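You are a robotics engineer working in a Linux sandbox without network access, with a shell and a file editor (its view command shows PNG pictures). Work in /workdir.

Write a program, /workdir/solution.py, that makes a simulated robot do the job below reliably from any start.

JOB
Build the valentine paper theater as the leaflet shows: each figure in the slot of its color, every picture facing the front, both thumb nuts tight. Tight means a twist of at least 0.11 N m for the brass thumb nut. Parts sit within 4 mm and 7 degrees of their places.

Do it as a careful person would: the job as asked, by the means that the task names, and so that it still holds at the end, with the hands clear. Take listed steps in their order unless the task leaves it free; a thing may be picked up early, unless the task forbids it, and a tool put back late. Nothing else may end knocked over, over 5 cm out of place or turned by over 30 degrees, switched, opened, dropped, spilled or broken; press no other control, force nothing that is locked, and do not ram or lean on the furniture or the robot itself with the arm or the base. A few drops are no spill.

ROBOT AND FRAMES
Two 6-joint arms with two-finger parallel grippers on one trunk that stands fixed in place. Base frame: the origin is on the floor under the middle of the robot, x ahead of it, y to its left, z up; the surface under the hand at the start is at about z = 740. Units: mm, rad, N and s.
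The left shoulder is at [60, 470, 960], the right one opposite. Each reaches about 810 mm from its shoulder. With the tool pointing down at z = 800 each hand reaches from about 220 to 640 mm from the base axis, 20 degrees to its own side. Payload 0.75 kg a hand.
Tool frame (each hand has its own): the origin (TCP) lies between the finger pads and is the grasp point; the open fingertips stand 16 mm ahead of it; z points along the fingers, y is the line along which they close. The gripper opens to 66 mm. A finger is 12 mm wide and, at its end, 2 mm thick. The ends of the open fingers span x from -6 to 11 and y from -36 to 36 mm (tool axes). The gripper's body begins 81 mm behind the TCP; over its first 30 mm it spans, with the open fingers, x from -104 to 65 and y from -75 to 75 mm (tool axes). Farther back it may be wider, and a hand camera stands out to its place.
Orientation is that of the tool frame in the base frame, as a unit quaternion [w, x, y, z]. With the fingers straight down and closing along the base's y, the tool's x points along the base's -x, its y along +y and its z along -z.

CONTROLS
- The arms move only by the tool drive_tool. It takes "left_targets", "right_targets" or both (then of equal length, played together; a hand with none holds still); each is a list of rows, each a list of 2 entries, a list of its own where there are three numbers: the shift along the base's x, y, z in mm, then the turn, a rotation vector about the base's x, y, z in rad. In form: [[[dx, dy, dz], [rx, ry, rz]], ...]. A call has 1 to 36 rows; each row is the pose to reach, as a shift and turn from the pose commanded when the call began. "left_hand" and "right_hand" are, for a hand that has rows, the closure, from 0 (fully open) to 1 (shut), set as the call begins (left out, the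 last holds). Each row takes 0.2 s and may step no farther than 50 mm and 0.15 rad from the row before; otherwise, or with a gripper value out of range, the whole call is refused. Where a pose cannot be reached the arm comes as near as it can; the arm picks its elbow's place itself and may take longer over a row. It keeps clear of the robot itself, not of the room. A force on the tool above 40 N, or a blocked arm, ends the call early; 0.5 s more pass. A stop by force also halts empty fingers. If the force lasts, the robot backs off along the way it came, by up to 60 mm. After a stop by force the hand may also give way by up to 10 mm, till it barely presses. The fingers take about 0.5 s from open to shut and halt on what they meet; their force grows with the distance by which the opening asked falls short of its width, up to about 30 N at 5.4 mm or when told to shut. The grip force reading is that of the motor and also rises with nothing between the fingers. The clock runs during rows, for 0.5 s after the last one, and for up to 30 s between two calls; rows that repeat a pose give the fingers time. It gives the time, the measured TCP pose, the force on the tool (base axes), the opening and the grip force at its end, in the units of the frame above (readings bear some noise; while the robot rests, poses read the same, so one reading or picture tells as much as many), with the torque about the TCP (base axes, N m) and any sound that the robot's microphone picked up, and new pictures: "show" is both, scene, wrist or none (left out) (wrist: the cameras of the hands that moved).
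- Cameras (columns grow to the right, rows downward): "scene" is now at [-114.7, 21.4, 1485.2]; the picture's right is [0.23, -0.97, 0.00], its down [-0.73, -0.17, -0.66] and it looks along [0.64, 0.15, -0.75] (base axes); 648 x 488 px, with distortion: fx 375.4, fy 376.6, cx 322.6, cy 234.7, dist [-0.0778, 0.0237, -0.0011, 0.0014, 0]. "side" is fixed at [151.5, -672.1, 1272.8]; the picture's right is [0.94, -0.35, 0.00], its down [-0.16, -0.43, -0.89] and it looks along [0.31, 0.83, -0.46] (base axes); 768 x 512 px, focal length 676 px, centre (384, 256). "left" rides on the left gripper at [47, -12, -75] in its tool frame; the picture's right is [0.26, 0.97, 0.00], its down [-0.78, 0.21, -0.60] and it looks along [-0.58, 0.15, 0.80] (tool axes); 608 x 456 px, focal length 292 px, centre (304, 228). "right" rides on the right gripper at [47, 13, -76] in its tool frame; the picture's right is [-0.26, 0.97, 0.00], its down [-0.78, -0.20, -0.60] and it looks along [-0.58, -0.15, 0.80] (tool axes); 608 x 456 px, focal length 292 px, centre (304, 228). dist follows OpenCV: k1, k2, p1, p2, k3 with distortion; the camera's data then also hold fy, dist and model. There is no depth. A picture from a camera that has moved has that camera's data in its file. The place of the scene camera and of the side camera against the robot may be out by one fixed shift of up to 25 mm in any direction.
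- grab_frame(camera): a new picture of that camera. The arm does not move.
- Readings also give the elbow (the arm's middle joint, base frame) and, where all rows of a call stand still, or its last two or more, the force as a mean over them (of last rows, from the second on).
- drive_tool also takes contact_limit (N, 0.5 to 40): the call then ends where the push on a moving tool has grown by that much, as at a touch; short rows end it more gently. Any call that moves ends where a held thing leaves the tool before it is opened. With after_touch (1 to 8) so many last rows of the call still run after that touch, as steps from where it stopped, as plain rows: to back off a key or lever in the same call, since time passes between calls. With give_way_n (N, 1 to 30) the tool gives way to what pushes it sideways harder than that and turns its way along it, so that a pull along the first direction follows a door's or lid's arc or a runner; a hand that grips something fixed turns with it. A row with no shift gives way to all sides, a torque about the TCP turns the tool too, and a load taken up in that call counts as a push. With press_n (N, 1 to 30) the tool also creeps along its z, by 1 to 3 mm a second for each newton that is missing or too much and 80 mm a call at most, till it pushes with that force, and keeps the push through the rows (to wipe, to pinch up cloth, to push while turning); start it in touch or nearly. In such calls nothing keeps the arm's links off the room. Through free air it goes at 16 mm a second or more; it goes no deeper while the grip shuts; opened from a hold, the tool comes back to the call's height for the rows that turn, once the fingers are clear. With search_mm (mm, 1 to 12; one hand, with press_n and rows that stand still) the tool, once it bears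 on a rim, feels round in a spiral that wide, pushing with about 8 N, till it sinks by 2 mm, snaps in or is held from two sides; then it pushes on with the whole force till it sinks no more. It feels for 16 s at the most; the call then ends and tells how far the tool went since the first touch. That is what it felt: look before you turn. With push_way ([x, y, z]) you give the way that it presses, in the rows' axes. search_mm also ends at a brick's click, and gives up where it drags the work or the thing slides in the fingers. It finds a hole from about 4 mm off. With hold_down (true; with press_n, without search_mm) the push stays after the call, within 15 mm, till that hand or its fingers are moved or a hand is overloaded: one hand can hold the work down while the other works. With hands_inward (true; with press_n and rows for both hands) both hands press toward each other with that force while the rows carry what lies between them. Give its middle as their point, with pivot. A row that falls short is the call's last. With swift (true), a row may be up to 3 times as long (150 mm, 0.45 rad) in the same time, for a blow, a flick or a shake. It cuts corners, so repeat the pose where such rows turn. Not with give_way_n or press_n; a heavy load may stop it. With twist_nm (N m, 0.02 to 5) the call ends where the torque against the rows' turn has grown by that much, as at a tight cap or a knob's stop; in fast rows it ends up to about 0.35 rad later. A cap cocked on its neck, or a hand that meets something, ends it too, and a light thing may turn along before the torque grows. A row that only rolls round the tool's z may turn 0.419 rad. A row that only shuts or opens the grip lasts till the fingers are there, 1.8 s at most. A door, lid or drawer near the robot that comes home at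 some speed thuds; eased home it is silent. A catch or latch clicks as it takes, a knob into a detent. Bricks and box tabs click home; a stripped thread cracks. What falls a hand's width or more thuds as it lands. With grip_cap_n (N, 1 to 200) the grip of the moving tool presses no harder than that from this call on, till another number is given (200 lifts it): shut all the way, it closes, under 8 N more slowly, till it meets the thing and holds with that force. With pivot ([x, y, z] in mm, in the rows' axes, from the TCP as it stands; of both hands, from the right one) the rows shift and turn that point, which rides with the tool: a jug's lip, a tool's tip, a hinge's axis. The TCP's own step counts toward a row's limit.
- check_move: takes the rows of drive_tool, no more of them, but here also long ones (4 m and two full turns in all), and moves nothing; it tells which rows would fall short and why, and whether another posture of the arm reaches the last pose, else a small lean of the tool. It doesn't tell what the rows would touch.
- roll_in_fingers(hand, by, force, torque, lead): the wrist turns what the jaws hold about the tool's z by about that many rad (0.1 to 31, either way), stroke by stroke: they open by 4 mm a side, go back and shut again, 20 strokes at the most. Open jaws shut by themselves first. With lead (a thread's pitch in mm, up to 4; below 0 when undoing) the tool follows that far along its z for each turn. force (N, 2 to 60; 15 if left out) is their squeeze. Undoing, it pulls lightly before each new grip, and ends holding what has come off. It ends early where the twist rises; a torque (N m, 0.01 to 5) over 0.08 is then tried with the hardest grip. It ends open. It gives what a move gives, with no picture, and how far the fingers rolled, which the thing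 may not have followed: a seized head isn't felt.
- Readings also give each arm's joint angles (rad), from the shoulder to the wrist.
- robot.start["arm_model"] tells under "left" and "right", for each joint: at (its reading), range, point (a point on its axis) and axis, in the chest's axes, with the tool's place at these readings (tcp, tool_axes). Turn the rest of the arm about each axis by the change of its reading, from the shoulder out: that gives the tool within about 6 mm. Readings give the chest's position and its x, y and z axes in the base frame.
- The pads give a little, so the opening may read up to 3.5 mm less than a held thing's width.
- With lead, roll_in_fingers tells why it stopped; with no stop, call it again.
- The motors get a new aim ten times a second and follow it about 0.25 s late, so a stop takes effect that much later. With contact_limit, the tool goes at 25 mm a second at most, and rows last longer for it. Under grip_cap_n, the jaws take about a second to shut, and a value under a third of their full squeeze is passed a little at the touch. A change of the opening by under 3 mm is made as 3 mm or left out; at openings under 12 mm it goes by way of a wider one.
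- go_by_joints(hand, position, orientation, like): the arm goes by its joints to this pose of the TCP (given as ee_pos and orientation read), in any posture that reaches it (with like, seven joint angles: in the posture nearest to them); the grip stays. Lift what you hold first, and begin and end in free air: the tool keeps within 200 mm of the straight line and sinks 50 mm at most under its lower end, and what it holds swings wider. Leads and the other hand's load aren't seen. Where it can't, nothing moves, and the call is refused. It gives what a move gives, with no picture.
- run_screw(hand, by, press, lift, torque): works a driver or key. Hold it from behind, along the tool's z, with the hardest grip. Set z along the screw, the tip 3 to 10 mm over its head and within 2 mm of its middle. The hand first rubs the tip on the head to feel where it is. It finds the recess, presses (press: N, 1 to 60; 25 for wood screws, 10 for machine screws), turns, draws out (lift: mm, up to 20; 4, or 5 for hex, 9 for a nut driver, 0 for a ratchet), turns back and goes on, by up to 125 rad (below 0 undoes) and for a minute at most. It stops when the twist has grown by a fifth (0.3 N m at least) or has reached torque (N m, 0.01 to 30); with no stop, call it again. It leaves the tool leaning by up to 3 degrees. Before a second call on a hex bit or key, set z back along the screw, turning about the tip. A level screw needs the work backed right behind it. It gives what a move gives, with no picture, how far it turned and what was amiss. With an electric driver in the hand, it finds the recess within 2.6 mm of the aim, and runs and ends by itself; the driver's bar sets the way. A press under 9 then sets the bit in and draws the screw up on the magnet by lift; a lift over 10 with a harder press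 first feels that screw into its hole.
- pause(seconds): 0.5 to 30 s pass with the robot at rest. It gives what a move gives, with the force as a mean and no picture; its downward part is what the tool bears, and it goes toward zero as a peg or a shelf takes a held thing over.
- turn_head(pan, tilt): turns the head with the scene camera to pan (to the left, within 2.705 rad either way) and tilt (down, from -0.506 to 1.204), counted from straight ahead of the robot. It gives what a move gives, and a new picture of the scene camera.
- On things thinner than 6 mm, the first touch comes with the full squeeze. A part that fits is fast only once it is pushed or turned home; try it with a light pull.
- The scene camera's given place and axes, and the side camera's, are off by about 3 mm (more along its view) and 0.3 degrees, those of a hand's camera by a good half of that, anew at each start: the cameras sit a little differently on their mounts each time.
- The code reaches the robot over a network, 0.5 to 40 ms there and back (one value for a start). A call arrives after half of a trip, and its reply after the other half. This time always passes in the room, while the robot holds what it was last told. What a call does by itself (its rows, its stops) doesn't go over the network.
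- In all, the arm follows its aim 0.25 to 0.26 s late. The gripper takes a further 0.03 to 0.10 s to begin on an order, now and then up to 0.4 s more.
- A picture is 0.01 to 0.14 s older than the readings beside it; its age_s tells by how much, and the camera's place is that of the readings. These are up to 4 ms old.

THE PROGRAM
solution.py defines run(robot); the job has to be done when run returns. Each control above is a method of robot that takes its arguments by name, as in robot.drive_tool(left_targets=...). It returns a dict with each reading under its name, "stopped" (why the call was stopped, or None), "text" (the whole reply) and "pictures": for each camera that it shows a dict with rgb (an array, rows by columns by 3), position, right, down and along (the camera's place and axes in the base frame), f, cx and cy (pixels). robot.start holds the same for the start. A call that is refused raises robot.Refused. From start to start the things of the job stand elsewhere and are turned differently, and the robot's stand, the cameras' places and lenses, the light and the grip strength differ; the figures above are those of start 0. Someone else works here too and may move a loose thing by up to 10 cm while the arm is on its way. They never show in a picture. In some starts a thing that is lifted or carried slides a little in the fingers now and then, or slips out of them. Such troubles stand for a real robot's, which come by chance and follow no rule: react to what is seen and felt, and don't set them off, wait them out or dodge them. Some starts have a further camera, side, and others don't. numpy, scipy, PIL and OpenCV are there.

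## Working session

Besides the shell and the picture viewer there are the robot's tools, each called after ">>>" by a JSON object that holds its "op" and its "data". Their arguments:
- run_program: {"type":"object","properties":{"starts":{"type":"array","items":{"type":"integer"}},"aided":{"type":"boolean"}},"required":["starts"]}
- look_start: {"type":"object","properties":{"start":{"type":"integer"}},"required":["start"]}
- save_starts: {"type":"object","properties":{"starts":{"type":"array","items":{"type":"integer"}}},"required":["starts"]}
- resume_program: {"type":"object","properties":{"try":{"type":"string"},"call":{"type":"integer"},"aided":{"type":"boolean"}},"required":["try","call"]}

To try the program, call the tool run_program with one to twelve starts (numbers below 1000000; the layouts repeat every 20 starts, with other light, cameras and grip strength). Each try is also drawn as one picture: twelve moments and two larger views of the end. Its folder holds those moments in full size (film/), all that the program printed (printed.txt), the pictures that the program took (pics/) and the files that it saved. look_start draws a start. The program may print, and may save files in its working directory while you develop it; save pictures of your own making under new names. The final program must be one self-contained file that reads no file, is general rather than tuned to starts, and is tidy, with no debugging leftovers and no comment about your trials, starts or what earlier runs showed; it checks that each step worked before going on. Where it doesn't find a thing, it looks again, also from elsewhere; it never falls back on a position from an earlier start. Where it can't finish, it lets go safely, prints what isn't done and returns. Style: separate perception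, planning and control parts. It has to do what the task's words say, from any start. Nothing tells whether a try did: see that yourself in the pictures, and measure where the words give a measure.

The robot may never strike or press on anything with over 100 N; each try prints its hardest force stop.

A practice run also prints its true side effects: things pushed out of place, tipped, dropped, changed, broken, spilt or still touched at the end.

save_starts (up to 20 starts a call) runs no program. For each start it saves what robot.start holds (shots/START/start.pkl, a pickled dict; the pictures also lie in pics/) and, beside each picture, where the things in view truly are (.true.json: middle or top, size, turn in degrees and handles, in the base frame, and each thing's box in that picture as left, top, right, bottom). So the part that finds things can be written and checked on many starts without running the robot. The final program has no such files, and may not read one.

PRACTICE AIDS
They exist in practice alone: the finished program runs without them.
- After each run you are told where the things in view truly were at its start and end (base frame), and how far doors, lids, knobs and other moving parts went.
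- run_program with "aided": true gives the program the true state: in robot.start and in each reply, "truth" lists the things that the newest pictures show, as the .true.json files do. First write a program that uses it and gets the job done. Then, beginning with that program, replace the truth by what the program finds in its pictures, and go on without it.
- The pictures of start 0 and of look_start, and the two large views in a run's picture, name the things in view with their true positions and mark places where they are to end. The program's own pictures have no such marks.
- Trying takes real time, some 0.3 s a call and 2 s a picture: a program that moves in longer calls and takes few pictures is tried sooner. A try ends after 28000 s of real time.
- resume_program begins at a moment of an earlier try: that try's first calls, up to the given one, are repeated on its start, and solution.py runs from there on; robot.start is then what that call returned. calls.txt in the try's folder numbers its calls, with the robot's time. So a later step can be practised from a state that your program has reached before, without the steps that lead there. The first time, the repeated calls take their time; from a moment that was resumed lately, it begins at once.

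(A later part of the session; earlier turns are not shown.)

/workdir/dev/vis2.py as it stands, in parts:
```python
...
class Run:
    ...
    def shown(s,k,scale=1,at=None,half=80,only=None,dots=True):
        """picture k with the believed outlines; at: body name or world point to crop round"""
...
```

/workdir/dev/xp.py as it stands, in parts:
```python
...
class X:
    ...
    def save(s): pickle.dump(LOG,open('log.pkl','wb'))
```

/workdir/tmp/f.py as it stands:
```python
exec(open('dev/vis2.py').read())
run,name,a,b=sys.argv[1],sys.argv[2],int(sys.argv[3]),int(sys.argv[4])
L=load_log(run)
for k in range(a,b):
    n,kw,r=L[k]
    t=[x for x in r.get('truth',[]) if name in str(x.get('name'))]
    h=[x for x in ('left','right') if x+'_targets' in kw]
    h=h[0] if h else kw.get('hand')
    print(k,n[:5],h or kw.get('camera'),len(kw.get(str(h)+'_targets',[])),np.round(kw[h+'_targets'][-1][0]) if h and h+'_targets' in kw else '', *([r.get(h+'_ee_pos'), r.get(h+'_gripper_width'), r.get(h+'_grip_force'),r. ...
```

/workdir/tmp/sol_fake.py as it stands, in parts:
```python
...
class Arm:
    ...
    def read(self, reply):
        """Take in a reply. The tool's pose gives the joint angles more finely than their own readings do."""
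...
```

```bash
cd /workdir; grep -n -A25 "JOB bush" runs/029_start426/out.txt | cut -c1-220 | head -60
```

```text
601:1187 JOB bush right 1.59 tilt 50.0 sweep 0.0 drop 0 skew 0
602-1189   approach bush [207.     0.86] 0.8
603-1191   approach bush [207.     0.84] 0.78
604-1193   closed 56.6 [-0.3  0.4 -0.1  0.  -0.2  0.3] [-7.  -5.4  4.8]
605-1194   lifted [-0.3  -1.74 24.1 ] 56.6 [ 2.5  5.2 -5.3]
606-1199   measure [ 0.   2.  23.1  0.3 -0.4 -0.2] grip [ 0.1  0.1  0.2 -0.2 -0.3 -0.1] F [-3.3 -5.5  3. ] [0. 0.] [203.     0.73] 0.0 0.67
607-1202   measure [-0.1  1.8 16.6  0.8  1.  -0.4] grip [-0.   0.1  0.3 -0.3  0.7 -0.2] F [-2.5 -3.8  1.4] [0. 0.] [202.     0.72] 0.0 0.62
608-1203     peck [-0. -0.] [ 1.55  0.12 -1.19] [-1.2 -2.2  5.8]
609-1204      lower 4.0 [2.29 1.46 8.66] [-4.2 -6.9  5.6]
610-1206   measure [ 1.7  1.9  8.8  0.5 -0.4 -0.1] grip [ 0.1  0.2  0.5 -0.3  0.8 -0.2] F [-4.2 -6.9  5.6] [0. 0.] [207.     0.09] 0.0 0.52
611-1207     peck [-0. -0.] [ 0.82  0.53 -1.19] [-2.1 -3.   3.5]
612-1208      lower 4.0 [1.29 0.93 8.66] [-3.4 -3.2  5.6]
613-1209     peck [-0.15 -0.15] [-0.91  0.67 -1.7 ] [-2.3 -4.4  2.4]
614-1210      lower 4.0 [-1.44  0.9   6.07] [-1.3 -3.8  2.5]
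615-1211      lower 0.07 [-0.99  1.07  5.45] [ -9.7 -10.    8.5]
616-1213   measure [-1.1  0.9  5.4  0.3 -0.6 -0.1] grip [ 0.4  0.2  0.7 -0.3  0.9 -0.3] F [ -9.7 -10.    8.5] [0. 0.] [186.     0.08] 0.0 0.5
617-1213     NOT HOME
618-1214     peck [-0.  -0.3] [-0.61 -1.13 -1.76] [-5.1 -6.   5.1]
619-1215      lower 4.0 [-0.47 -1.09  8.08] [-7.4 -6.9  6.8]
620-1216      lower 1.5 [-0.68 -0.68  7.42] [-8.1 -6.4  8.7]
621-1218   measure [-0.7 -0.7  7.5  0.4 -0.5 -0.1] grip [ 0.2  0.2  0.7 -0.3  0.8 -0.3] F [-8.1 -6.4  8.7] [0. 0.] [189.     0.03] 0.0 0.53
622-1218     NOT HOME
623-1219     peck [ 0.3 -0. ] [-0.06 -2.05 -2.  ] [-8.9 -9.   5.7]
624-1220      lower 4.0 [ 0.11 -1.33  7.66] [-9.4 -9.3  7.4]
625-1221      lower 1.5 [-0.26 -0.19  5.54] [-7.7 -7.1  6.4]
626-1222      lower -1.7 [ 0.   -0.01  5.43] [-10.7  -8.8  10.5]
--
672:1275 JOB bush right 1.54 tilt 57.0 sweep 0.0 drop 3 skew 0
673-1278   approach bush [190.     0.77] 0.72
674-1280   approach bush [197.     0.78] 0.72
675-1283   closed 56.4 [-3.9  2.5 -0.4 -0.2 -0.3  0.6] [-5.  -4.7  4.9]
676-1284   lifted [-0.68 -3.11 18.49] 56.4 [ 3.7  6.2 -5.8]
677-1289   measure [ 0.1  3.  23.3 -0.1  0.1  0.3] grip [ 3.6  0.1  0.4 -0.1  0.4 -0.3] F [-3.7 -6.4  2.8] [0. 0.] [202.     0.68] 0.0 0.63
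678-1292   measure [ 0.8  2.9 18.   0.3  0.1  0.4] grip [ 3.6  0.1  0.3 -0.3  0.8 -0.5] F [-3.1 -3.   2.5] [0. 0.] [191.     0.75] 0.0 0.6
679-1293     peck [-0. -0.] [ 1.18 -0.8   0.05] [-2.7 -3.6  7.1]
680-1294      lower 4.0 [ 2.22  1.84 10.26] [-2.1 -1.7  5.8]
681-1296   measure [ 2.   2.4 10.5  0.3 -0.9  0.4] grip [ 3.6  0.   0.3 -0.4  0.8 -0.6] F [-2.1 -1.7  5.8] [0. 0.] [197.     0.71] 0.0 0.56
682-1297     peck [-0. -0.] [0.89 0.73 0.59] [-5.2 -6.   7. ]
683-1298     peck [-0.15 -0.15] [-0.3  -0.61  0.24] [-4.8 -6.7  6.4]
684-1300   measure [-0.5 -1.1 10.5  0.3 -0.6  0.3] grip [ 3.5  0.   0.2 -0.5  1.  -0.7] F [-4.8 -6.7  6.4] [0. 0.] [192.     0.77] 0.0 0.6
685-1301     peck [-0.15  0.15] [-0.52 -0.76  0.45] [-5.  -6.9  6.4]
686-1302      lower 4.0 [ 1.    0.41 10.51] [-4.7 -7.1  8.1]
687-1303     peck [-0.45  0.15] [-0.98 -1.37  0.43] [-5.1 -5.2  6.7]
688-1305   measure [-2.1 -1.1 10.4  0.3  1.9  0.1] grip [ 3.1 -0.   0.  -0.6  3.3 -0.8] F [-5.1 -5.2  6.7] [0. 0.] [198.     0.79] 0.0 0.59
689-1306     peck [-0.3   0.15] [1.56 0.11 2.04] [-5.3 -7.7  8.3]
690-1307     peck [-0.45  0.15] [ 0.5  -0.01  2.19] [-4.1 -5.1  6.8]
691-1309   measure [ 0.1  0.2 11.5  1.2 -0.9 -0.1] grip [ 4.1 -0.1  0.3 -1.1  3.3 -0.3] F [-4.1 -5.1  6.8] [0. 0.] [194.     0.61] 0.0 0.58
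692-1310     peck [-0.75  0.3 ] [-2.05 -0.54 -0.43] [-5.2 -7.6  5.6]
693-1311     peck [-0.6   0.45] [-1.88 -0.39 -0.58] [-6.8 -8.8  6.7]
694-1313   measure [-2.3 -0.3  9.1  0.7 -0.2  0.2] grip [ 4.4 -0.2  0.4 -1.4  3.1  0.4] F [-6.8 -8.8  6.7] [0. 0.] [189.     0.75] 0.0 0.6
695-1314     peck [-0.6   0.45] [0.92 1.22 0.64] [-4.7 -4.4  7.1]
696-1315      lower 4.0 [ 1.26  1.46 10.5 ] [-6.8 -7.9  9.1]
697-1316     peck [-0.6   0.45] [-0.43 -0.05  0.43] [-4.8 -7.7  8.1]
```

```bash
cd /workdir; export OMP_NUM_THREADS=1 OPENBLAS_NUM_THREADS=1; python3 tmp/f.py 029_start426 bush 1192 1266 | grep -v grab_ | cut -c1-200; grep -n "stage at\|lookout" runs/029_start426/out.txt | awk -F: '$1>560 && $1<720' | cut -c1-150
```

```text
1192 drive right 5 [ 15.  -0. -13.] [478.5, -183.2, 782.3] 66.0 0.0 [-4.0, -3.2, 3.5] [([480.0, -183.0, 768.0], -91.0, 0)]  []
1193 drive right 3 [0. 0. 0.] [479.1, -182.7, 782.3] 56.6 32.7 [-7.0, -5.4, 4.8] [([480.0, -182.0, 769.0], -91.0, 0)]  []
1194 drive right 7 [-2. -3. 31.] [478.5, -184.7, 806.2] 56.6 33.1 [2.5, 5.2, -5.3] [([480.0, -184.0, 793.0], -91.0, 0)]  []
1195 drive right 9 [ -1.  -2. 142.] [479.6, -187.4, 943.3] 56.6 32.6 [-0.6, -0.3, -4.2] [([482.0, -186.0, 931.0], -92.0, 0)]  []
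1196 drive right 9 [ 23. 120.  -7.] [506.8, -70.4, 943.6] 56.6 33.6 [-4.6, -7.9, 0.1] [([510.0, -69.0, 932.0], -93.0, 1)]  []
1197 drive right 9 [   3.    4. -139.] [506.9, -68.5, 805.5] 56.6 33.1 [-3.3, -5.5, 3.0] [([509.0, -67.0, 793.0], -93.0, 1)]  []
1200 drive right 5 [ 4. -7. -9.] [507.0, -69.1, 798.7] 56.6 32.7 [-2.5, -3.8, 1.4] [([509.0, -67.0, 786.0], -94.0, 1)]  []
1203 drive right 6 [ -6.   0. -13.] [507.8, -70.1, 791.2] 51.8 32.6 [-1.2, -2.2, 5.8] [([510.0, -69.0, 785.0], -93.0, 26)]  []
1204 drive right 3 [3. 4. 2.] [508.6, -68.8, 791.1] 51.8 32.0 [-4.2, -6.9, 5.6] [([511.0, -67.0, 785.0], -93.0, 26)]  []
1207 drive right 10 [-0. -1.  2.] [507.6, -70.1, 791.1] 51.5 32.4 [-2.1, -3.0, 3.5] [([510.0, -69.0, 785.0], -93.0, 26)]  []
1208 drive right 3 [-0.  0. -3.] [508.0, -69.7, 791.0] 51.5 32.5 [-3.4, -3.2, 5.6] [([510.0, -68.0, 785.0], -93.0, 26)]  []
1209 drive right 10 [-1. -1.  3.] [505.9, -69.9, 790.7] 51.5 32.6 [-2.3, -4.4, 2.4] [([508.0, -68.0, 784.0], -93.0, 26)]  []
1210 drive right 3 [ 0.  0. -2.] [505.4, -69.6, 788.5] 51.5 31.8 [-1.3, -3.8, 2.5] [([508.0, -68.0, 782.0], -93.0, 26)]  []
1211 drive right 3 [ 0.  0. -4.] [505.8, -69.2, 788.0] 51.5 31.8 [-9.7, -10.0, 8.5] [([508.0, -68.0, 782.0], -93.0, 26)]  []
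1214 drive right 11 [ 5. -5.  7.] [506.2, -71.4, 790.7] 51.5 31.8 [-5.1, -6.0, 5.1] [([508.0, -70.0, 784.0], -93.0, 26)]  []
1215 drive right 3 [-0.  0. -3.] [506.3, -71.3, 790.6] 51.5 31.6 [-7.4, -6.9, 6.8] [([508.0, -70.0, 784.0], -93.0, 26)]  []
1216 drive right 3 [ 0.  0. -2.] [506.1, -70.9, 790.0] 51.5 32.0 [-8.1, -6.4, 8.7] [([508.0, -70.0, 784.0], -93.0, 27)]  []
1219 drive right 10 [1. 0. 5.] [506.7, -72.1, 790.5] 51.5 31.9 [-8.9, -9.0, 5.7] [([509.0, -71.0, 784.0], -93.0, 26)]  []
1220 drive right 3 [-0.  0. -3.] [506.9, -71.4, 790.2] 51.3 31.4 [-9.4, -9.3, 7.4] [([509.0, -70.0, 784.0], -93.0, 26)]  []
1221 drive right 3 [ 0.  0. -2.] [506.6, -70.1, 788.2] 51.5 31.9 [-7.7, -7.1, 6.4] [([509.0, -69.0, 782.0], -93.0, 26)]  []
1222 drive right 3 [ 0.  0. -3.] [506.8, -69.9, 788.1] 51.3 32.5 [-10.7, -8.8, 10.5] [([509.0, -69.0, 782.0], -93.0, 26)]  []
1225 drive right 11 [ 1. -1.  8.] [509.3, -70.7, 791.5] 51.3 32.0 [-2.1, -1.0, 2.4] [([512.0, -69.0, 785.0], -93.0, 27)]  []
1226 drive right 3 [-0.  0. -2.] [509.7, -70.6, 791.1] 51.3 31.9 [-4.7, -5.7, 5.0] [([512.0, -69.0, 785.0], -93.0, 27)]  []
1227 drive right 3 [-0.  0. -2.] [509.9, -70.7, 791.2] 51.3 31.1 [-5.0, -5.8, 8.2] [([512.0, -69.0, 785.0], -93.0, 27)]  []
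1228 drive right 10 [-5.  5.  5.] [506.8, -72.2, 788.9] 51.3 32.0 [-5.4, -8.2, 2.4] [([509.0, -71.0, 783.0], -93.0, 27)]  []
1229 drive right 3 [-0.  0. -4.] [507.2, -70.9, 788.0] 51.3 31.5 [-4.8, -6.6, 5.9] [([509.0, -70.0, 782.0], -93.0, 27)]  []
1230 drive right 4 [ 0.  0. -4.] [507.3, -70.6, 787.9] 51.3 31.5 [-7.8, -8.1, 11.1] [([509.0, -69.0, 782.0], -93.0, 27)]  []
1233 drive right 11 [ 3. -2.  8.] [506.7, -71.0, 789.7] 51.3 31.4 [-3.2, -5.6, 2.3] [([509.0, -70.0, 784.0], -93.0, 27)]  []
1234 drive right 3 [-0.  0. -3.] [507.0, -71.1, 788.0] 51.3 30.7 [-6.6, -5.7, 6.0] [([509.0, -70.0, 782.0], -93.0, 27)]  []
1235 drive right 4 [ 0.  0. -5.] [507.5, -70.3, 787.9] 51.3 31.5 [-13.6, -13.3, 11.8] [([510.0, -69.0, 782.0], -94.0, 27)]  []
1238 drive right 11 [-2.  3.  8.] [508.1, -69.3, 790.1] 51.3 30.9 [-4.0, -5.5, 3.2] [([510.0, -68.0, 784.0], -94.0, 27)]  []
1239 drive right 3 [ 0.  0. -3.] [508.0, -68.5, 787.9] 51.3 31.4 [-5.4, -6.7, 5.3] [([510.0, -67.0, 782.0], -94.0, 27)]  []
1240 drive right 4 [ 0.  0. -5.] [508.1, -68.1, 787.8] 51.3 30.9 [-9.3, -10.4, 9.1] [([510.0, -67.0, 782.0], -93.0, 27)]  []
1243 drive right 11 [ 5. -5.  8.] [508.1, -70.1, 790.1] 51.3 31.0 [-4.5, -5.3, 4.6] [([510.0, -69.0, 784.0], -94.0, 27)]  []
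1244 drive right 3 [-0.  0. -3.] [508.0, -69.2, 790.0] 51.3 30.7 [-9.5, -9.8, 8.9] [([510.0, -68.0, 784.0], -94.0, 27)]  []
1245 drive right 3 [ 0.  0. -3.] [507.9, -68.3, 789.3] 51.1 30.5 [-10.3, -8.6, 9.3] [([510.0, -67.0, 784.0], -93.0, 27)]  []
1248 drive right 11 [-0.  0.  5.] [508.3, -69.9, 790.0] 51.1 30.5 [-7.5, -8.2, 4.1] [([511.0, -69.0, 784.0], -94.0, 27)]  []
1249 drive right 3 [-0.  0. -3.] [508.4, -69.7, 789.9] 51.1 30.3 [-9.3, -8.6, 8.0] [([511.0, -68.0, 784.0], -94.0, 27)]  []
1250 drive right 3 [ 0.  0. -3.] [508.1, -68.3, 788.0] 51.1 30.3 [-7.0, -7.6, 8.0] [([510.0, -67.0, 782.0], -94.0, 27)]  []
1251 drive right 3 [ 0.  0. -3.] [508.3, -68.1, 787.9] 51.1 30.8 [-8.3, -9.0, 10.1] [([511.0, -67.0, 782.0], -93.0, 27)]  []
1254 drive right 11 [-1.  1.  9.] [509.5, -71.3, 790.3] 51.1 29.9 [-5.4, -7.9, 3.7] [([512.0, -70.0, 785.0], -94.0, 27)]  []
1255 drive right 3 [-0.  0. -3.] [508.9, -69.9, 789.7] 51.1 30.5 [-7.4, -5.8, 7.0] [([511.0, -69.0, 784.0], -94.0, 28)]  []
1256 drive right 3 [ 0.  0. -3.] [508.8, -68.7, 787.8] 51.1 30.0 [-8.9, -9.4, 8.6] [([511.0, -67.0, 782.0], -94.0, 27)]  []
1257 drive right 3 [ 0.  0. -2.] [509.0, -68.5, 787.8] 51.1 30.7 [-8.5, -7.5, 9.1] [([511.0, -67.0, 782.0], -94.0, 27)]  []
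1260 drive right 3 [-1. -1. 15.] [508.3, -70.1, 787.8] 51.1 30.9 [7.0, 7.7, -4.4] [([511.0, -69.0, 782.0], -94.0, 28)]  []
1261 drive right 3 [0. 0. 0.] [506.6, -69.5, 787.4] 63.7 0.1 [2.2, 3.9, -2.5] [([510.0, -68.0, 777.0], -93.0, 14)]  []
1262 drive right 7 [-34.   3.  24.] [477.8, -69.3, 808.8] 63.9 0.0 [5.0, 7.0, -4.4] [([510.0, -68.0, 777.0], -93.0, 14)]  []
1265 drive right 3 [0. 0. 0.] [477.3, -69.2, 809.2] 63.9 0.1 [4.6, 5.9, -4.0] [([510.0, -68.0, 777.0], -93.0, 14)]  []
600:1187   stage at [  5.1 -11.7 764.    0.    0.   -2. ] trunk [-555.6   20.     0.3   -0.     0.     1. ]
667:1268   lookout [-158.64   16.9    12.14]
668:1271   lookout [-158.58  -17.6    11.95]
```

```bash
cd /workdir; cat dev/vis2.py; cat src/g_world.py
```

```text
import sys,pickle,os,glob,time,json
sys.path.insert(0,'/workdir/dev')
from vis import *
exec(load_src())
np.set_printoptions(precision=2,suppress=True,linewidth=200)
QUIET=True
def say(*a):
    if not QUIET: print(*[round(float(x), 2) if isinstance(x, (float, np.floating)) else x for x in a])
def six(p):
    d = as_six(p); return np.r_[d[:3], d[3:] / DEG].round(1)
def keep(*a): pass
def folder(run): return run if run[0]=='/' else f'/workdir/runs/{run}' if os.path.isdir(f'/workdir/runs/{run}') else glob.glob(f'/workdir/runs/{run}*')[0]
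def stream(path):
    out=[]; f=open(path,'rb')
    try:
        while 1: out.append(pickle.load(f))
    except (EOFError,pickle.UnpicklingError): return out
def load_log(run):
    d=folder(run); return stream(d+'/log.stream') if os.path.exists(d+'/log.stream') else pickle.load(open(d+'/log.pkl','rb'))
def pic(L,k):
    p=dict(list(L[k][2]['pictures'].values())[0]); p['rgb']=cv2.imdecode(p['rgb'],cv2.IMREAD_UNCHANGED); return p
class Cam:
    def __init__(s,p): s.pose=p
class Run:
    def __init__(s,run,views=None):
        s.L=load_log(run); d=folder(run); s.K=dict(stream(views or d+'/views.stream')) if os.path.exists(d+'/views.stream') else pickle.load(open(d+'/views.pkl','rb'))
        st=dict(s.L[0][2]); s.w=World(st); s.B={b.name:b for b in s.w.belief.members if isinstance(b,Body)}
    def view(s,k): return View(pic(s.L,k),Cam(s.K[k]['pose']))
    def shown(s,k,scale=1,at=None,half=80,only=None,dots=True):
        """picture k with the believed outlines; at: body name or world point to crop round"""
        v=s.view(k); P=s.K[k]['bodies']; D=[]
        for n,p in P.items(): b=s.B[n]; b.parent=None; b.state=p; D.append(b)
        E=Edges(v,Drawing(v,D),[b for b in D[1:] if only is None or b.name in only]); E.search(3)
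        ag=(E.strength*np.exp(-0.5*(E.offset/0.8)**2)).sum(1)*3
        if not dots: E.pixel=E.pixel[:0]
        crop=None
        if at is not None:
            c=v.project(P[at][:3,3] if isinstance(at,str) else np.array(at,float)); c=np.clip(c,half,np.array([v.width,v.height])-half).astype(int); crop=(c[0]-half,c[1]-half,c[0]+half,c[1]+half)
        return overlay(v,E,ag,scale,crop,flip='scene' not in s.L[k][2]['pictures'])
# ============================================================================
# Perception: the things on the board, and finding them
# ============================================================================

def from_above(view, image, level, x_range, y_range, cell):
    """An image of the view as it lies on a level plane: rows along x, columns along y."""
    x, y = np.meshgrid(np.arange(*x_range, cell), np.arange(*y_range, cell), indexing="ij")
    points = apply(inverse(view.pose), np.dstack([x, y, np.full(x.shape, level)]))
    pixels = np.where(points[..., 2:] > 10, view.pixels(points), -10).astype(np.float32)
    return cv2.remap(image, pixels[..., 0], pixels[..., 1], cv2.INTER_LINEAR)


def best_places(evidence, footprint, headings, cell, rim, gap):
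    """Score a footprint at every cell and heading: evidence inside it counts for it, evidence round it against it."""
    half = int(np.linalg.norm(footprint, axis=1).max() / cell + rim / cell + 2)
    padded = np.pad(evidence.astype(np.float32), half)
    scores = []
    for angle in headings:
        inside = np.zeros((2 * half + 1,) * 2, np.uint8)
        corners = footprint @ turn(EZ * angle)[:2, :2].T / cell + half
        cv2.fillPoly(inside, [np.rint(corners[:, ::-1] * 16).astype(np.int32)], 1, shift=4)
        outside = cv2.distanceTransform(1 - inside, cv2.DIST_L2, 3) * cell
        around = (outside > gap) & (outside < rim)
        kernel = 0.5 * (inside / inside.sum() - around / around.sum())
        scores.append(cv2.matchTemplate(padded, kernel.astype(np.float32), cv2.TM_CCORR))
    return np.max(scores, 0), np.asarray(headings)[np.argmax(scores, 0)]


def strangeness(view, drawing):
    """Where the mat or the table should show: 1 where something else does, -1 where they do. Elsewhere 0."""
    rgb = cv2.GaussianBlur(view.rgb.astype(np.float32), (0, 0), 0.8) + 8
    tint, bright = rgb / rgb.sum(2, keepdims=True), rgb.sum(2)
    drawn = drawing.colours[drawing.face]
    drawn /= drawn.sum(2, keepdims=True)
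    strange, known = np.ones(bright.shape, np.float32), np.zeros(bright.shape, bool)
    for ground in (MAT, TABLE, WOOD):
        there = (np.abs(drawn - np.divide(ground, sum(ground))).sum(2) < 0.004) & ~view.robot
        if there.sum() > 200:
            unlike = np.maximum(np.linalg.norm(tint - np.median(tint[there], 0), axis=2) / 0.038,
                                (bright / np.percentile(bright[there], 75) - 1) / 0.25)
            near = cv2.dilate(there.astype(np.uint8), np.ones((5, 5), np.uint8)) > 0
            strange[near] = np.minimum(strange, 2 * unlike - 2)[near]
            known |= there
    known = cv2.erode(known.astype(np.uint8), np.ones((3, 3), np.uint8)) > 0
    return np.maximum(strange, -1) * known


Doubt = namedtuple("Doubt", "body shift degrees frame", defaults=[None])


class World:
    def __init__(self, start):
        belief = self.belief = Belief()
        self.trunk = Body(belief, "trunk", None, pose())
        self.head = Body(belief, "head camera", None, pose(), self.trunk)
        self.arms = {name: Arm(belief, self.trunk, name, start) for name in SIDES}
        self.table = Body(belief, "table", table_shape(), pose())
        self.board = Body(belief, "board", board_shape(), pose())
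        self.stage = Body(belief, "stage", stage_shape(), pose(STAGE_HOME), None, (2, 2, 0), (0, 0, 1))
        parts = [Body(belief, name, cut_out_shape(*look), pose((*stand, 752)), None, (0.2, 0.2, 0.1), (0.5, 1.5, 0.5))
                 for name, (stand, _, *look) in CUT_OUTS.items()]
        parts += [Body(belief, name, flat_shape(*look), pose((*stand, 751)), None, (0.2, 0.2, 0.1), (0.1, 1.5, 0.1))
                  for name, (stand, _, *look) in FLATS.items()]
        parts += [Body(belief, name + " wall", wall_shape(), wall_pose(side, *WALL_STAND, 763), None,
                       (0.2, 0.2, 0.1), (1, 0.1, 0.2)) for name, side in SIDES.items()]
        parts += [Body(belief, "roof", roof_shape(), pose())]
        parts += [Body(belief, name + " nut", nut_shape(), pose()) for name in SIDES]
        self.fingers = [Body(belief, "finger", finger_shape(side), pose()) for side in (1, -1)]
        self.parts, self.arm_gap = {part.name: part for part in parts}, 38.0
        self.unplaced = {self.parts[name] for name in ("roof", "left nut", "right nut")}

    def drawn(self):
        placed = [part for part in self.parts.values() if part not in self.unplaced]
        return [self.table, self.board, self.stage] + placed

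    def held_by(self, arm):
        return next((part for part in self.parts.values() if part.parent is arm), None)

    def other(self, arm):
        return next(one for one in self.arms.values() if one is not arm)

    def see(self, view, *doubts):
        """Take in a picture. A doubted body that does not show where it is believed to be is sought farther off."""
        belief, drawn = self.belief, self.drawn()
        groups = [[body for body in drawn if body.rides_on(doubt.body)] for doubt in doubts]
        seen = belief.fit(view, [body for body in drawn[1:] if not any(body in group for group in groups)], drawn)
        for doubt, group in zip(doubts, groups):
            before = belief.snapshot()
            near = belief.fit(view, group, drawn)
            if agreement(near) < 0.7:
                after = belief.snapshot()
                belief.restore(before)
                doubt.body.loosen(*doubt[1:])
                far = belief.fit(view, group, drawn)
                if agreement(far) > agreement(near) + 0.12:
                    say('   WIDE', doubt.body.name, agreement(near), agreement(far), six(inverse(after[1][belief.members.index(doubt.body)]) @ doubt.body.state))  # dev
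                    near = far
                else:
                    belief.restore(after)
            seen.update(near)
        keep(view, drawn)  # dev
        return seen

    def lose(self, part):
        part.put(None, part.pose, 0, 0)
        self.unplaced.add(part)

    def slide_stage(self, place, about):
        """The stage was pulled to about this place by a hand at that point. The board may have gone along a little."""
        self.trunk.loosen((0.7, 0.7, 0), (0, 0, 0.07), pose())
        self.stage.put(None, pose((*place[:2, 3], STAGE_TOP), turn(EZ * heading(place))), 0, 0)
        self.stage.loosen((1.5, 1.5, 0), (0, 0, 2.5), pose(about))

    def find_stage(self, view):
        """Seek the stage, with what stands on it, near its last place and then all round that."""
        stage, group = self.stage, [body for body in self.drawn() if body.rides_on(self.stage)]
        seen = self.see(view, Doubt(stage, (30, 30, 0), (0, 0, 15)))
        last, best = stage.pose, (agreement({body: seen[body] for body in group}), self.belief.snapshot())
        before = best[1]
        for shift in circle((0, 0), 130, 8):
            if best[0] > 0.5:
                break
            self.belief.restore(before)
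            stage.put(None, shifted(last, (*shift, 0)), (25, 25, 0), (0, 0, 15))
            merit = agreement(self.belief.fit(view, group, self.drawn()))
            if merit > best[0] + 0.05:
                best = merit, self.belief.snapshot()
        self.belief.restore(best[1])
        say('   stage', best[0], six(stage.pose))  # dev
        return best[0] > 0.4

    def likely_places(self, view, footprint, height, headings, count=3):
        """The places on and round the board at which something of this outline and height shows, the best first."""
        cell, x_range, y_range = 2.0, (-240, 180), (-420, 420)
        strange = strangeness(view, Drawing(view, self.drawn()))
        evidence = from_above(view, strange, BOARD_TOP + height, x_range, y_range, cell)
        score, angle = best_places(evidence, footprint, headings, cell, 12, 5)
        for _ in range(count):
            row, column = np.unravel_index(np.argmax(score), score.shape)
            spot = x_range[0] + row * cell, y_range[0] + column * cell
            ground = BOARD_TOP if (np.abs(spot) < np.divide(BOARD_SIZE, 2)).all() else TABLE_TOP
            yield score[row, column], pose((*spot, ground), turn(EZ * angle[row, column]))
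            cv2.circle(score, (int(column), int(row)), 12, -9.0, -1)

    def try_guesses(self, view, part, guesses):
        """Fit a lost part from each guess (a score, a pose and how far that may be off), and keep the best good fit."""
        before, best = self.belief.snapshot(), (1.0, None)
        for score, place, *spreads in guesses:
            self.belief.restore(before)
            part.put(None, place, 0, 0)
            part.loosen(*spreads)
            merit = score + agreement(self.belief.fit(view, [part], self.drawn() + [part]))
            if part.pose[2, 2] < 0.9:
                merit += room(apply(part.pose, part.shape.samples[:, :3]), [self.board, self.stage], -1.5) / 15 + 0.1
            say('   candidate', part.name, score, merit, six(part.pose))  # dev
            if merit > best[0]:
                best = merit, self.belief.snapshot()
        self.belief.restore(best[1] or before)
        if best[1]:
            self.unplaced.remove(part)

    def find_loose(self, view, part):
        """Seek the roof or a nut in a picture."""
        if part.name == "roof":
            places = self.likely_places(view, rectangle((0, 0), ROOF_SIZE), 15, np.arange(0, 180, 4) * DEG)
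            guesses = [(score, shifted(place, EZ * (BOARD_TOP + 7 - place[2, 3])), (3, 3, 2), (4, 6, 2))
                       for score, place in places]
        else:
            places = self.likely_places(view, circle((0, 0), NUT_WIDTH), 8, [0.0])
            guesses = [(score, place, (3, 3, 0), 0) for score, place in places]
        self.try_guesses(view, part, guesses)

    def find_fallen(self, view, part, stand):
        """Seek the bush in a picture: upright in or on its stand, or lying or leaning on either face."""
        self.see(view)
        guesses = [(0.55, stand, 0.5, 2)] + [(0.55, stand @ pose((x, 0, TAB)), (2, 3, 0.5), 3) for x in (-5, 5)]
        footprint = np.array(CUT_OUTS[part.name][2])[:, ::-1] - (BUSH_MIDDLE, 0)
        tilts = (0 * EY, 30 * EY, -30 * EY, 18 * EX, -18 * EX)
        for score, place in list(self.likely_places(view, footprint, 6, np.arange(0, 180, 10) * DEG, 2)):
            for angle, back, tilt in product((0, np.pi), (False, True), tilts):
                guess, slack = lying(part, turned(place, EZ * angle), back, tilt), 6 if tilt.any() else 0.5
                hinge = pose(lowest_point(part, guess))
                guesses.append((min(score, 0.55), guess, (3.5, 3.5, 0.2), (slack, slack, 7), hinge))
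        self.try_guesses(view, part, [guess for guess in guesses if guess[0] > 0.25])
        keep(view, self.drawn())  # dev

    def calibrate_camera(self, arm, view):
        """Fit a hand camera's mount to the outlines of its fingers."""
        for finger, side in zip(self.fingers, (1, -1)):
            finger.put(arm, pose((0, side * arm.opening / 2, 0)), 0, 0)
        view.robot = np.zeros_like(view.robot)
        return self.belief.fit(view, self.fingers, self.fingers)

    def find_board(self, picture):
        """Place the robot against the board, which the head camera finds by its blue mat."""
        self.trunk.put(None, pose(), 0, 0)
        self.head.put(self.trunk, given_pose(picture), 13, 0.3)
        view = View(picture, self.head)
        red, _, blue = np.moveaxis(cv2.blur(view.rgb, (3, 3)).astype(np.float32), 2, 0)
        evidence = np.clip(((blue - red) / (blue + red + 20) + 0.05) * 10, -1, 1) * ~view.robot
        cell, x_range, y_range = 5, (100, 950), (-700, 700)
        score, angle = best_places(from_above(view, evidence, BOARD_TOP, x_range, y_range, cell),
                                   rectangle((0, 0), BOARD_SIZE), np.arange(-24, 25, 3) * DEG, cell, 30, 0)
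        row, column = np.unravel_index(np.argmax(score), score.shape)
        board = pose((x_range[0] + row * cell, y_range[0] + column * cell, 0), turn(EZ * angle[row, column]))
        self.trunk.put(None, inverse(board), 0, 0)
        self.trunk.loosen((20, 20, 2), (0, 0, 2), pose())
        return self.belief.fit(view, self.drawn()[1:], self.drawn())


def lowest_point(part, place):
    corners = apply(place, part.shape.corners)
    return corners[np.argmin(corners[:, 2])]


def lying(bush, frame, back, tilt=0 * EY):
    """The bush lying on a frame's origin: foot toward -x, back or picture up, and then tilted by so many degrees."""
    place = frame @ pose(rotation=turn(tilt * DEG) @ turn(EY * np.pi / 2) @ turn(EZ * np.pi * back))
    place = place @ pose(-EZ * BUSH_MIDDLE)
    return shifted(place, EZ * (frame[2, 3] - lowest_point(bush, place)[2]))


def wall_pose(side, x, apart, height):
    return pose((x, side * apart, height), turn(EZ * (side < 0) * np.pi))
```

```bash
cd /workdir; export OMP_NUM_THREADS=1 OPENBLAS_NUM_THREADS=1; cat > tmp/p1.py <<'E'
exec(open('dev/vis2.py').read())
R=Run('029_start426')
ims=[R.shown(k,3,'bush',100,dots=False) for k in (1202,1206,1213,1264)]
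Image.fromarray(np.vstack([np.hstack(ims[:2]),np.hstack(ims[2:])])).save('tmp/a.png')
for k in (1200,1203): print([x for x in R.L[k][2]['truth'] if 'bush' in x['name'] or 'stage' in x['name']])
E
python3 tmp/p1.py; for r in runs/026_* runs/029_*; do awk -v r=$r '/JOB /{on=($3=="bush")} on&&/peck/{n++} on&&/lookout/{l++} on&&/ left /{print r, "pecks",n,"lookouts",l+0; exit}' $r/out.txt; done
```

```text
runs/026_start204 pecks 11 lookouts 1
runs/026_start205 pecks 5 lookouts 1
runs/026_start206 pecks 3 lookouts 1
runs/026_start208 pecks 9 lookouts 1
runs/026_start210 pecks  lookouts 0
runs/026_start212 pecks 3 lookouts 1
runs/026_start213 pecks 3 lookouts 1
runs/026_start214 pecks 3 lookouts 1
runs/026_start215 pecks 5 lookouts 1
runs/026_start216 pecks 4 lookouts 1
runs/026_start219 pecks 7 lookouts 1
runs/029_start401 pecks  lookouts 1
runs/029_start406 pecks 3 lookouts 0
runs/029_start410 pecks 8 lookouts 1
runs/029_start415 pecks 1 lookouts 1
runs/029_start417 pecks 3 lookouts 0
runs/029_start426 pecks 12 lookouts 0
runs/029_start430 pecks 7 lookouts 1
runs/029_start435 pecks 3 lookouts 1
runs/029_start437 pecks  lookouts 0Traceback (most recent call last):
  File "/workdir/tmp/p1.py", line 4, in <module>
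    Image.fromarray(np.vstack([np.hstack(ims[:2]),np.hstack(ims[2:])])).save('tmp/a.png')
    ^^^^^
NameError: name 'Image' is not defined
```

View /workdir/tmp/a.png

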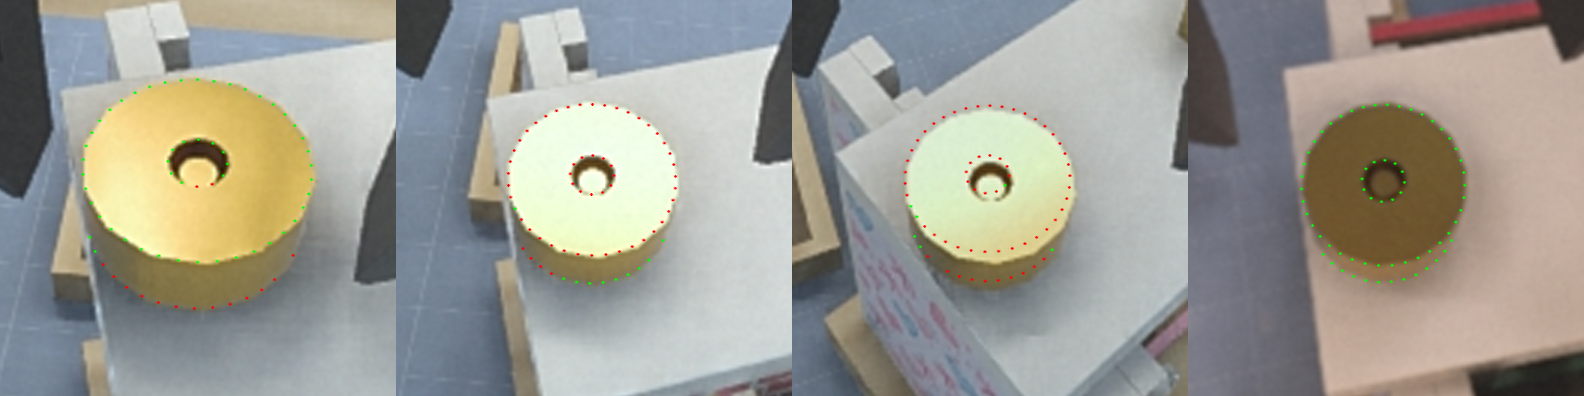

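```bash
cd /workdir; export OMP_NUM_THREADS=1 OPENBLAS_NUM_THREADS=1; sed -i "s/^Image.fromarray(\(.*\)).save('tmp\/a.png')/cv2.imwrite('tmp\/a.png',np.asarray(\1)[...,::-1])/" tmp/p1.py; python3 tmp/p1.py
```

```text
[{'name': 'yellow flower bush', 'centre': [509.0, -67.0, 786.0], 'size': [58.0, 3.0, 33.0], 'yaw': -94.0, 'tilt': 1, 'foot_top_z': [770.0, 803.0]}, {'name': 'theater stage', 'centre': [557.0, -41.0, 756.0], 'size': [172.0, 116.0, 16.0], 'yaw': -93.0, 'tilt': 0, 'foot_top_z': [748.0, 764.0]}]
[{'name': 'yellow flower bush', 'centre': [510.0, -69.0, 785.0], 'size': [58.0, 3.0, 33.0], 'yaw': -93.0, 'tilt': 26, 'foot_top_z': [757.0, 812.0]}, {'name': 'theater stage', 'centre': [557.0, -41.0, 756.0], 'size': [172.0, 116.0, 16.0], 'yaw': -93.0, 'tilt': 0, 'foot_top_z': [748.0, 764.0]}]
```

View /workdir/tmp/a.png

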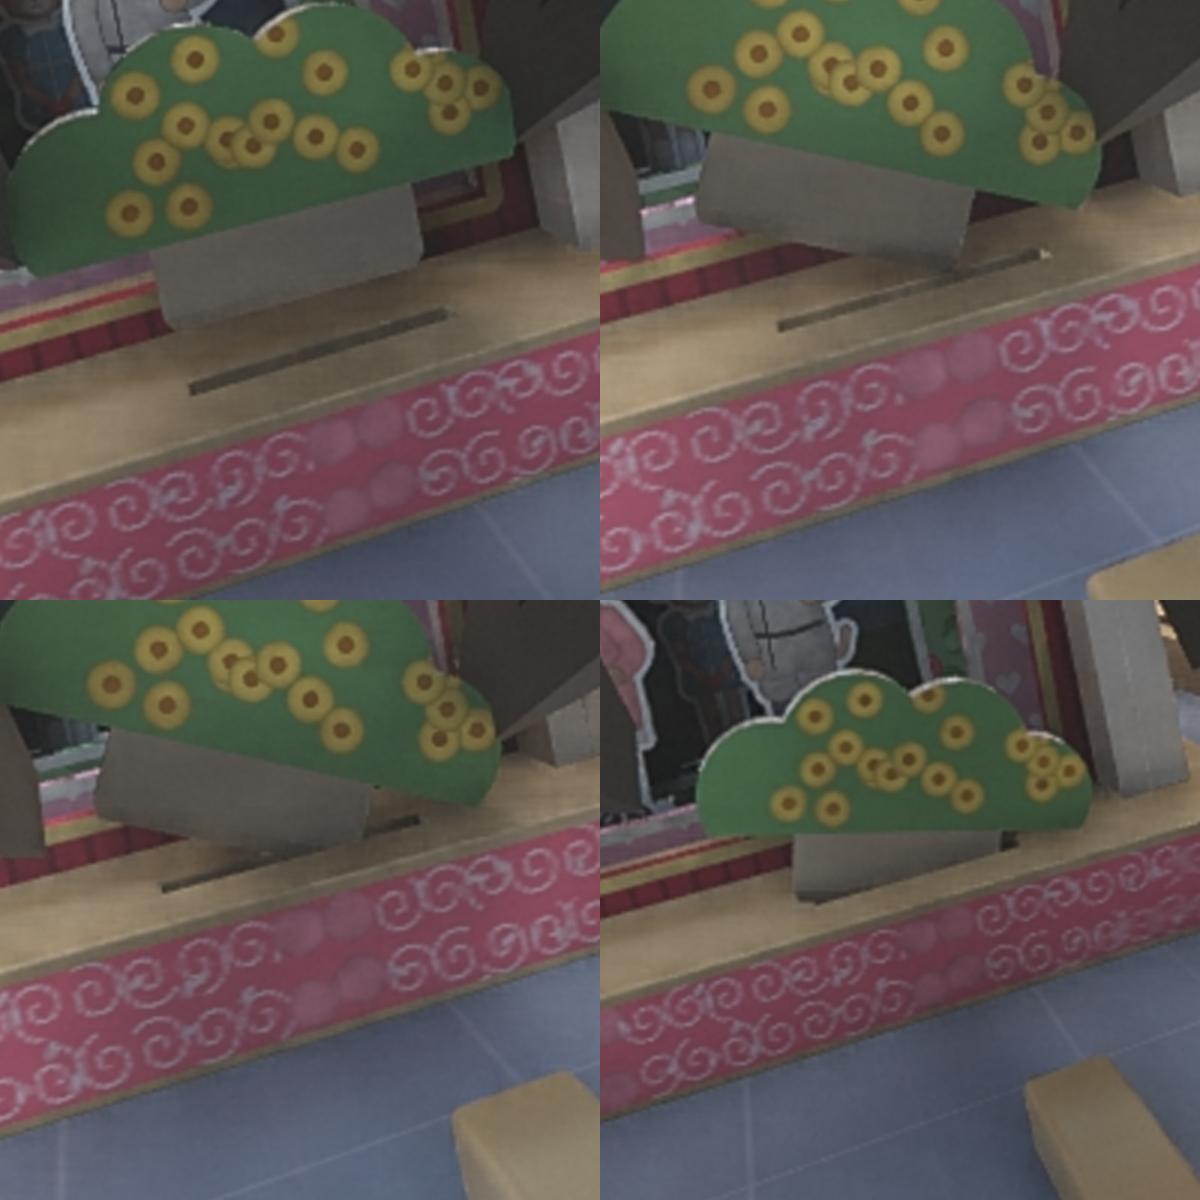

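```bash
cd /workdir; sed -n 130,216p src/d_vision.py; cat src/e_belief.py
```

```text
    def __init__(self, view, drawing, bodies, spacing=3.0):
        self.view = view
        found = [self.visible(drawing, body, spacing) for body in bodies]
        self.body = np.concatenate([np.full(len(f[0]), k) for k, f in enumerate(found)])
        self.index, self.point, self.pixel, self.normal, self.contrast = (np.concatenate(part) for part in zip(*found))
        self.offset, self.strength = np.zeros((2, len(self.pixel), self.CANDIDATES))

    def visible(self, drawing, body, spacing):
        view, samples = self.view, body.shape.samples
        frame = inverse(view.pose) @ body.pose
        points = apply(frame, samples[:, :3])
        pixel = view.pixels(points)
        index = np.flatnonzero((points[:, 2] > 15) & view.inside(pixel, 4))
        samples, points, pixel = samples[index], points[index], pixel[index]
        inward, tangent = (view.pixels(points + 0.1 * samples[:, k:k + 3] @ frame[:3, :3].T) - pixel for k in (3, 6))
        normal = unit(np.c_[-tangent[:, 1], tangent[:, 0]])
        normal *= -np.sign((normal * inward).sum(1, keepdims=True))
        inner, outer = pixel - 1.3 * normal, pixel + 1.6 * normal
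        own, other = look_up(drawing.face, inner), look_up(drawing.face, outer)
        contrast = (drawing.colours[other] - drawing.colours[own]) @ OPPONENT.T
        keep = ((own == drawing.first[body] + samples[:, 9]) & (np.linalg.norm(contrast, axis=1) > 14)
                & (look_up(drawing.nearness, outer) * points[:, 2] < 1.06) & ~look_up(view.robot, pixel))
        keep = np.flatnonzero(keep)
        cells = np.floor(pixel[keep] / spacing).astype(int) @ [1, 4096]
        keep = keep[np.unique(cells, return_index=True)[1]]
        return index[keep], apply(body.pose, samples[keep, :3]), pixel[keep], normal[keep], contrast[keep]

    def search(self, reach):
        """Along each normal, the strongest colour steps that go the way the model expects."""
        along = np.arange(-np.ceil(reach) - 2, reach + 2.6, 0.5)
        line = self.pixel[:, None] + along[None, :, None] * self.normal[:, None]
        sideways = np.c_[-self.normal[:, 1], self.normal[:, 0]][:, None]
        profile = sum(interpolate(self.view.channels, line + s * sideways) for s in (-1, 0, 1)) / 3
        slope = (profile[:, 2:] - profile[:, :-2])
        size = np.linalg.norm(self.contrast, axis=1)[:, None]
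        response = np.einsum("nsc,nc->ns", slope, self.contrast) / size
        match = np.clip(response / (np.linalg.norm(slope, axis=2) + 1e-6), 0, 1)
        usable = self.view.inside(line[:, 1:-1]) & ~look_up(self.view.robot, line[:, 1:-1])
        before, here, after = response[:, :-2], response[:, 1:-1], response[:, 2:]
        peak = (here > before) & (here >= after) & (here > 2.0) & usable[:, 1:-1]
        strength = np.where(peak, np.clip(here / (0.17 * size + 2), 0, 1) ** 2 * match[:, 1:-1] ** 3, 0)
        offset = along[2:-2] + 0.25 * (before - after) / np.minimum(before - 2 * here + after, -1e-6)
        best = np.argsort(-strength, 1)[:, :self.CANDIDATES]
        self.strength = np.take_along_axis(strength, best, 1)
        self.offset = np.where(self.strength > 0, np.take_along_axis(offset, best, 1), 0)

    def slopes(self):
        """For each point, the pixels that it moves along its normal for each unit of a small motion in the world."""
        points = apply(inverse(self.view.pose), self.point)
        depth = points[:, 2:]
        gradient = np.c_[self.normal, -(self.normal * points[:, :2]).sum(1, keepdims=True) / depth]
        gradient = (gradient * self.view.f / depth) @ self.view.pose[:3, :3].T
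        return np.c_[gradient, np.cross(self.point, gradient)]

    def best_guess(self, slopes, reach, count=3000):
        """Of many random values of the unknowns, the one that brings the most points onto image edges."""
        rng = np.random.default_rng(0)
        some = rng.permutation(len(slopes))[:300]
        _, size, ways = np.linalg.svd(slopes[some], full_matrices=False)
        ways = ways[size > 0.5 * np.sqrt(len(some))]
        effect = (slopes[some] @ ways.T).astype(np.float32)
        offset, strength = self.offset[some].astype(np.float32), self.strength[some].astype(np.float32)
        values = np.zeros(len(ways))
        for shrink in (1.1, 0.4, 0.15):
            width = max(1.5, reach * shrink / 6)
            scatter = shrink * rng.normal(size=(count, len(ways))) * (np.arange(count) > 0)[:, None]
            trials = (values + scatter).astype(np.float32)
            moved = trials @ effect.T
            score = np.zeros_like(moved)
            for k in range(self.CANDIDATES):
                np.maximum(score, strength[:, k] / (1 + ((offset[:, k] - moved) / width) ** 2), out=score)
            values = trials[np.argmax(score.sum(1) - 0.3 * (trials ** 2).sum(1))]
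        return values @ ways, width

    def solve(self, slopes, centre, reach, guess):
        """The likeliest unknowns (a priori normal about `centre`), their information and each point's agreement."""
        values, width = self.best_guess(slopes, reach) if guess else (np.zeros(len(centre)), max(reach / 3, 0.8))
        for width in np.r_[np.geomspace(width, 0.7, 6), 0.7, 0.7]:
            miss = self.offset - (slopes @ values)[:, None]
            share = self.strength * np.exp(-0.5 * (miss / width) ** 2)
            share /= share.sum(1, keepdims=True) + 0.08
            weight = share / (1.4 * width) ** 2
            information = slopes.T @ (slopes * weight.sum(1, keepdims=True)) + np.eye(len(values))
            values = values + np.linalg.solve(information, slopes.T @ (weight * miss).sum(1) + centre - values)
        return values, information, share.sum(1)


# ============================================================================
# Perception: one Kalman filter over the poses of all things and the arms' errors
# ============================================================================

class Belief:
    MODEL_ERROR = np.array([0.12, 0.12, 0.12, 0.0015, 0.0015, 0.0015])

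    def __init__(self):
        self.members = []
        self.covariance = np.zeros((0, 0))

    def join(self, member, spread):
        size = len(self.covariance)
        self.members.append(member)
        self.covariance = np.pad(self.covariance, (0, len(spread)))
        self.covariance[size:, size:] = np.diag(np.square(spread))
        return slice(size, size + len(spread))

    def transform(self, place, rows):
        """Replace the errors at `place` by these combinations of all errors."""
        self.covariance[place] = rows @ self.covariance
        self.covariance[:, place] = self.covariance @ rows.T

    def snapshot(self):
        return self.covariance.copy(), [member.state.copy() for member in self.members]

    def restore(self, snapshot):
        self.covariance = snapshot[0].copy()
        for member, state in zip(self.members, snapshot[1]):
            member.state = state.copy()

    def fit(self, view, bodies, drawn):
        """Correct the belief by the outlines of `bodies` in a picture that shows `drawn`.

        Returns for each body the number of its outline points in view and the part of them that agree.
        """
        variance, axes = np.linalg.eigh(self.covariance)
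        root = axes[:, variance > 1e-12] * np.sqrt(variance[variance > 1e-12])
        count = root.shape[1]
        applied, reach, rounds = np.zeros(count), None, 0
        while reach is None or reach > 3 or rounds < 2:
            view.pose = view.camera.pose
            edges = Edges(view, Drawing(view, drawn), bodies)
            if len(edges.pixel) < 8:
                return {body: (0, 0.0) for body in bodies}
            moves, camera = edges.slopes(), view.camera.motions()
            slopes = np.zeros((len(moves), count + 6 * len(bodies)))
            for k, body in enumerate(bodies):
                own = edges.body == k
                slopes[own, :count] = moves[own] @ ((body.motions() - camera) @ root)
                slopes[own, count + 6 * k:count + 6 * k + 6] = moves[own] @ adjoint(body.pose) * self.MODEL_ERROR
            if reach is None:
                reach = np.clip(3 * np.percentile(np.linalg.norm(slopes, axis=1), 90), 3, 70)
            else:
                reach = max(3, reach / 3.5)
            edges.search(reach)
            values, information, agrees = edges.solve(slopes, np.r_[-applied, np.zeros(6 * len(bodies))], reach,
                                                      guess=rounds == 0 and reach > 4)
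            change = root @ values[:count]
            for member in self.members:
                member.correct(change[member.place])
            applied += values[:count]
            rounds += 1
        view.pose = view.camera.pose
        self.covariance = root @ np.linalg.inv(information)[:count, :count] @ root.T
        self.last = edges, agrees, applied  # dev
        counts, sums = (np.bincount(edges.body, weights, len(bodies)) for weights in (None, agrees))
        return dict(zip(bodies, zip(counts, sums / np.maximum(counts, 1))))


def agreement(seen):
    """Of all the outline points that a fit reports, the part that agrees with the picture."""
    return sum(count * share for count, share in seen.values()) / (sum(count for count, _ in seen.values()) + 5)


def six_spreads(shift, degrees):
    return np.r_[np.broadcast_to(shift, 3), np.broadcast_to(degrees, 3) * DEG]


class Body:
    """A rigid thing whose pose is kept relative to what carries it."""

    def __init__(self, belief, name, shape, local, parent=None, shift=0.0, degrees=0.0):
        self.belief, self.name, self.shape, self.parent = belief, name, shape, parent
        self.state = np.array(local, float)
        self.place = belief.join(self, six_spreads(shift, degrees))

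    @property
    def pose(self):
        return self.state if self.parent is None else self.parent.pose @ self.state

    def motions(self):
        """Its motion in the world for each unit of each error in the belief."""
        result = np.zeros((6, len(self.belief.covariance))) if self.parent is None else self.parent.motions()
        result[:, self.place] += adjoint(self.pose)
        return result

    def correct(self, change):
        self.state = self.state @ step(change)

    def put(self, parent, local, shift, degrees):
        """Forget where it was and believe it to be at this place."""
        self.parent, self.state = parent, np.array(local, float)
        self.belief.transform(self.place, np.zeros((6, len(self.belief.covariance))))
        self.loosen(shift, degrees)

    def rename(self, like):
        """Take one of its turns that look the same for its pose."""
        self.belief.transform(self.place, adjoint(inverse(like)) @ np.eye(len(self.belief.covariance))[self.place])
        self.state = self.state @ like

    def rides_on(self, other):
        return self is other or isinstance(self.parent, Body) and self.parent.rides_on(other)

    def loosen(self, shift, degrees, frame=None):
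        """It may have moved by about this much along and about the axes of `frame`, or its own."""
        root = (np.eye(6) if frame is None else adjoint(inverse(self.pose) @ frame)) * six_spreads(shift, degrees)
        self.belief.covariance[self.place, self.place] += root @ root.T
```

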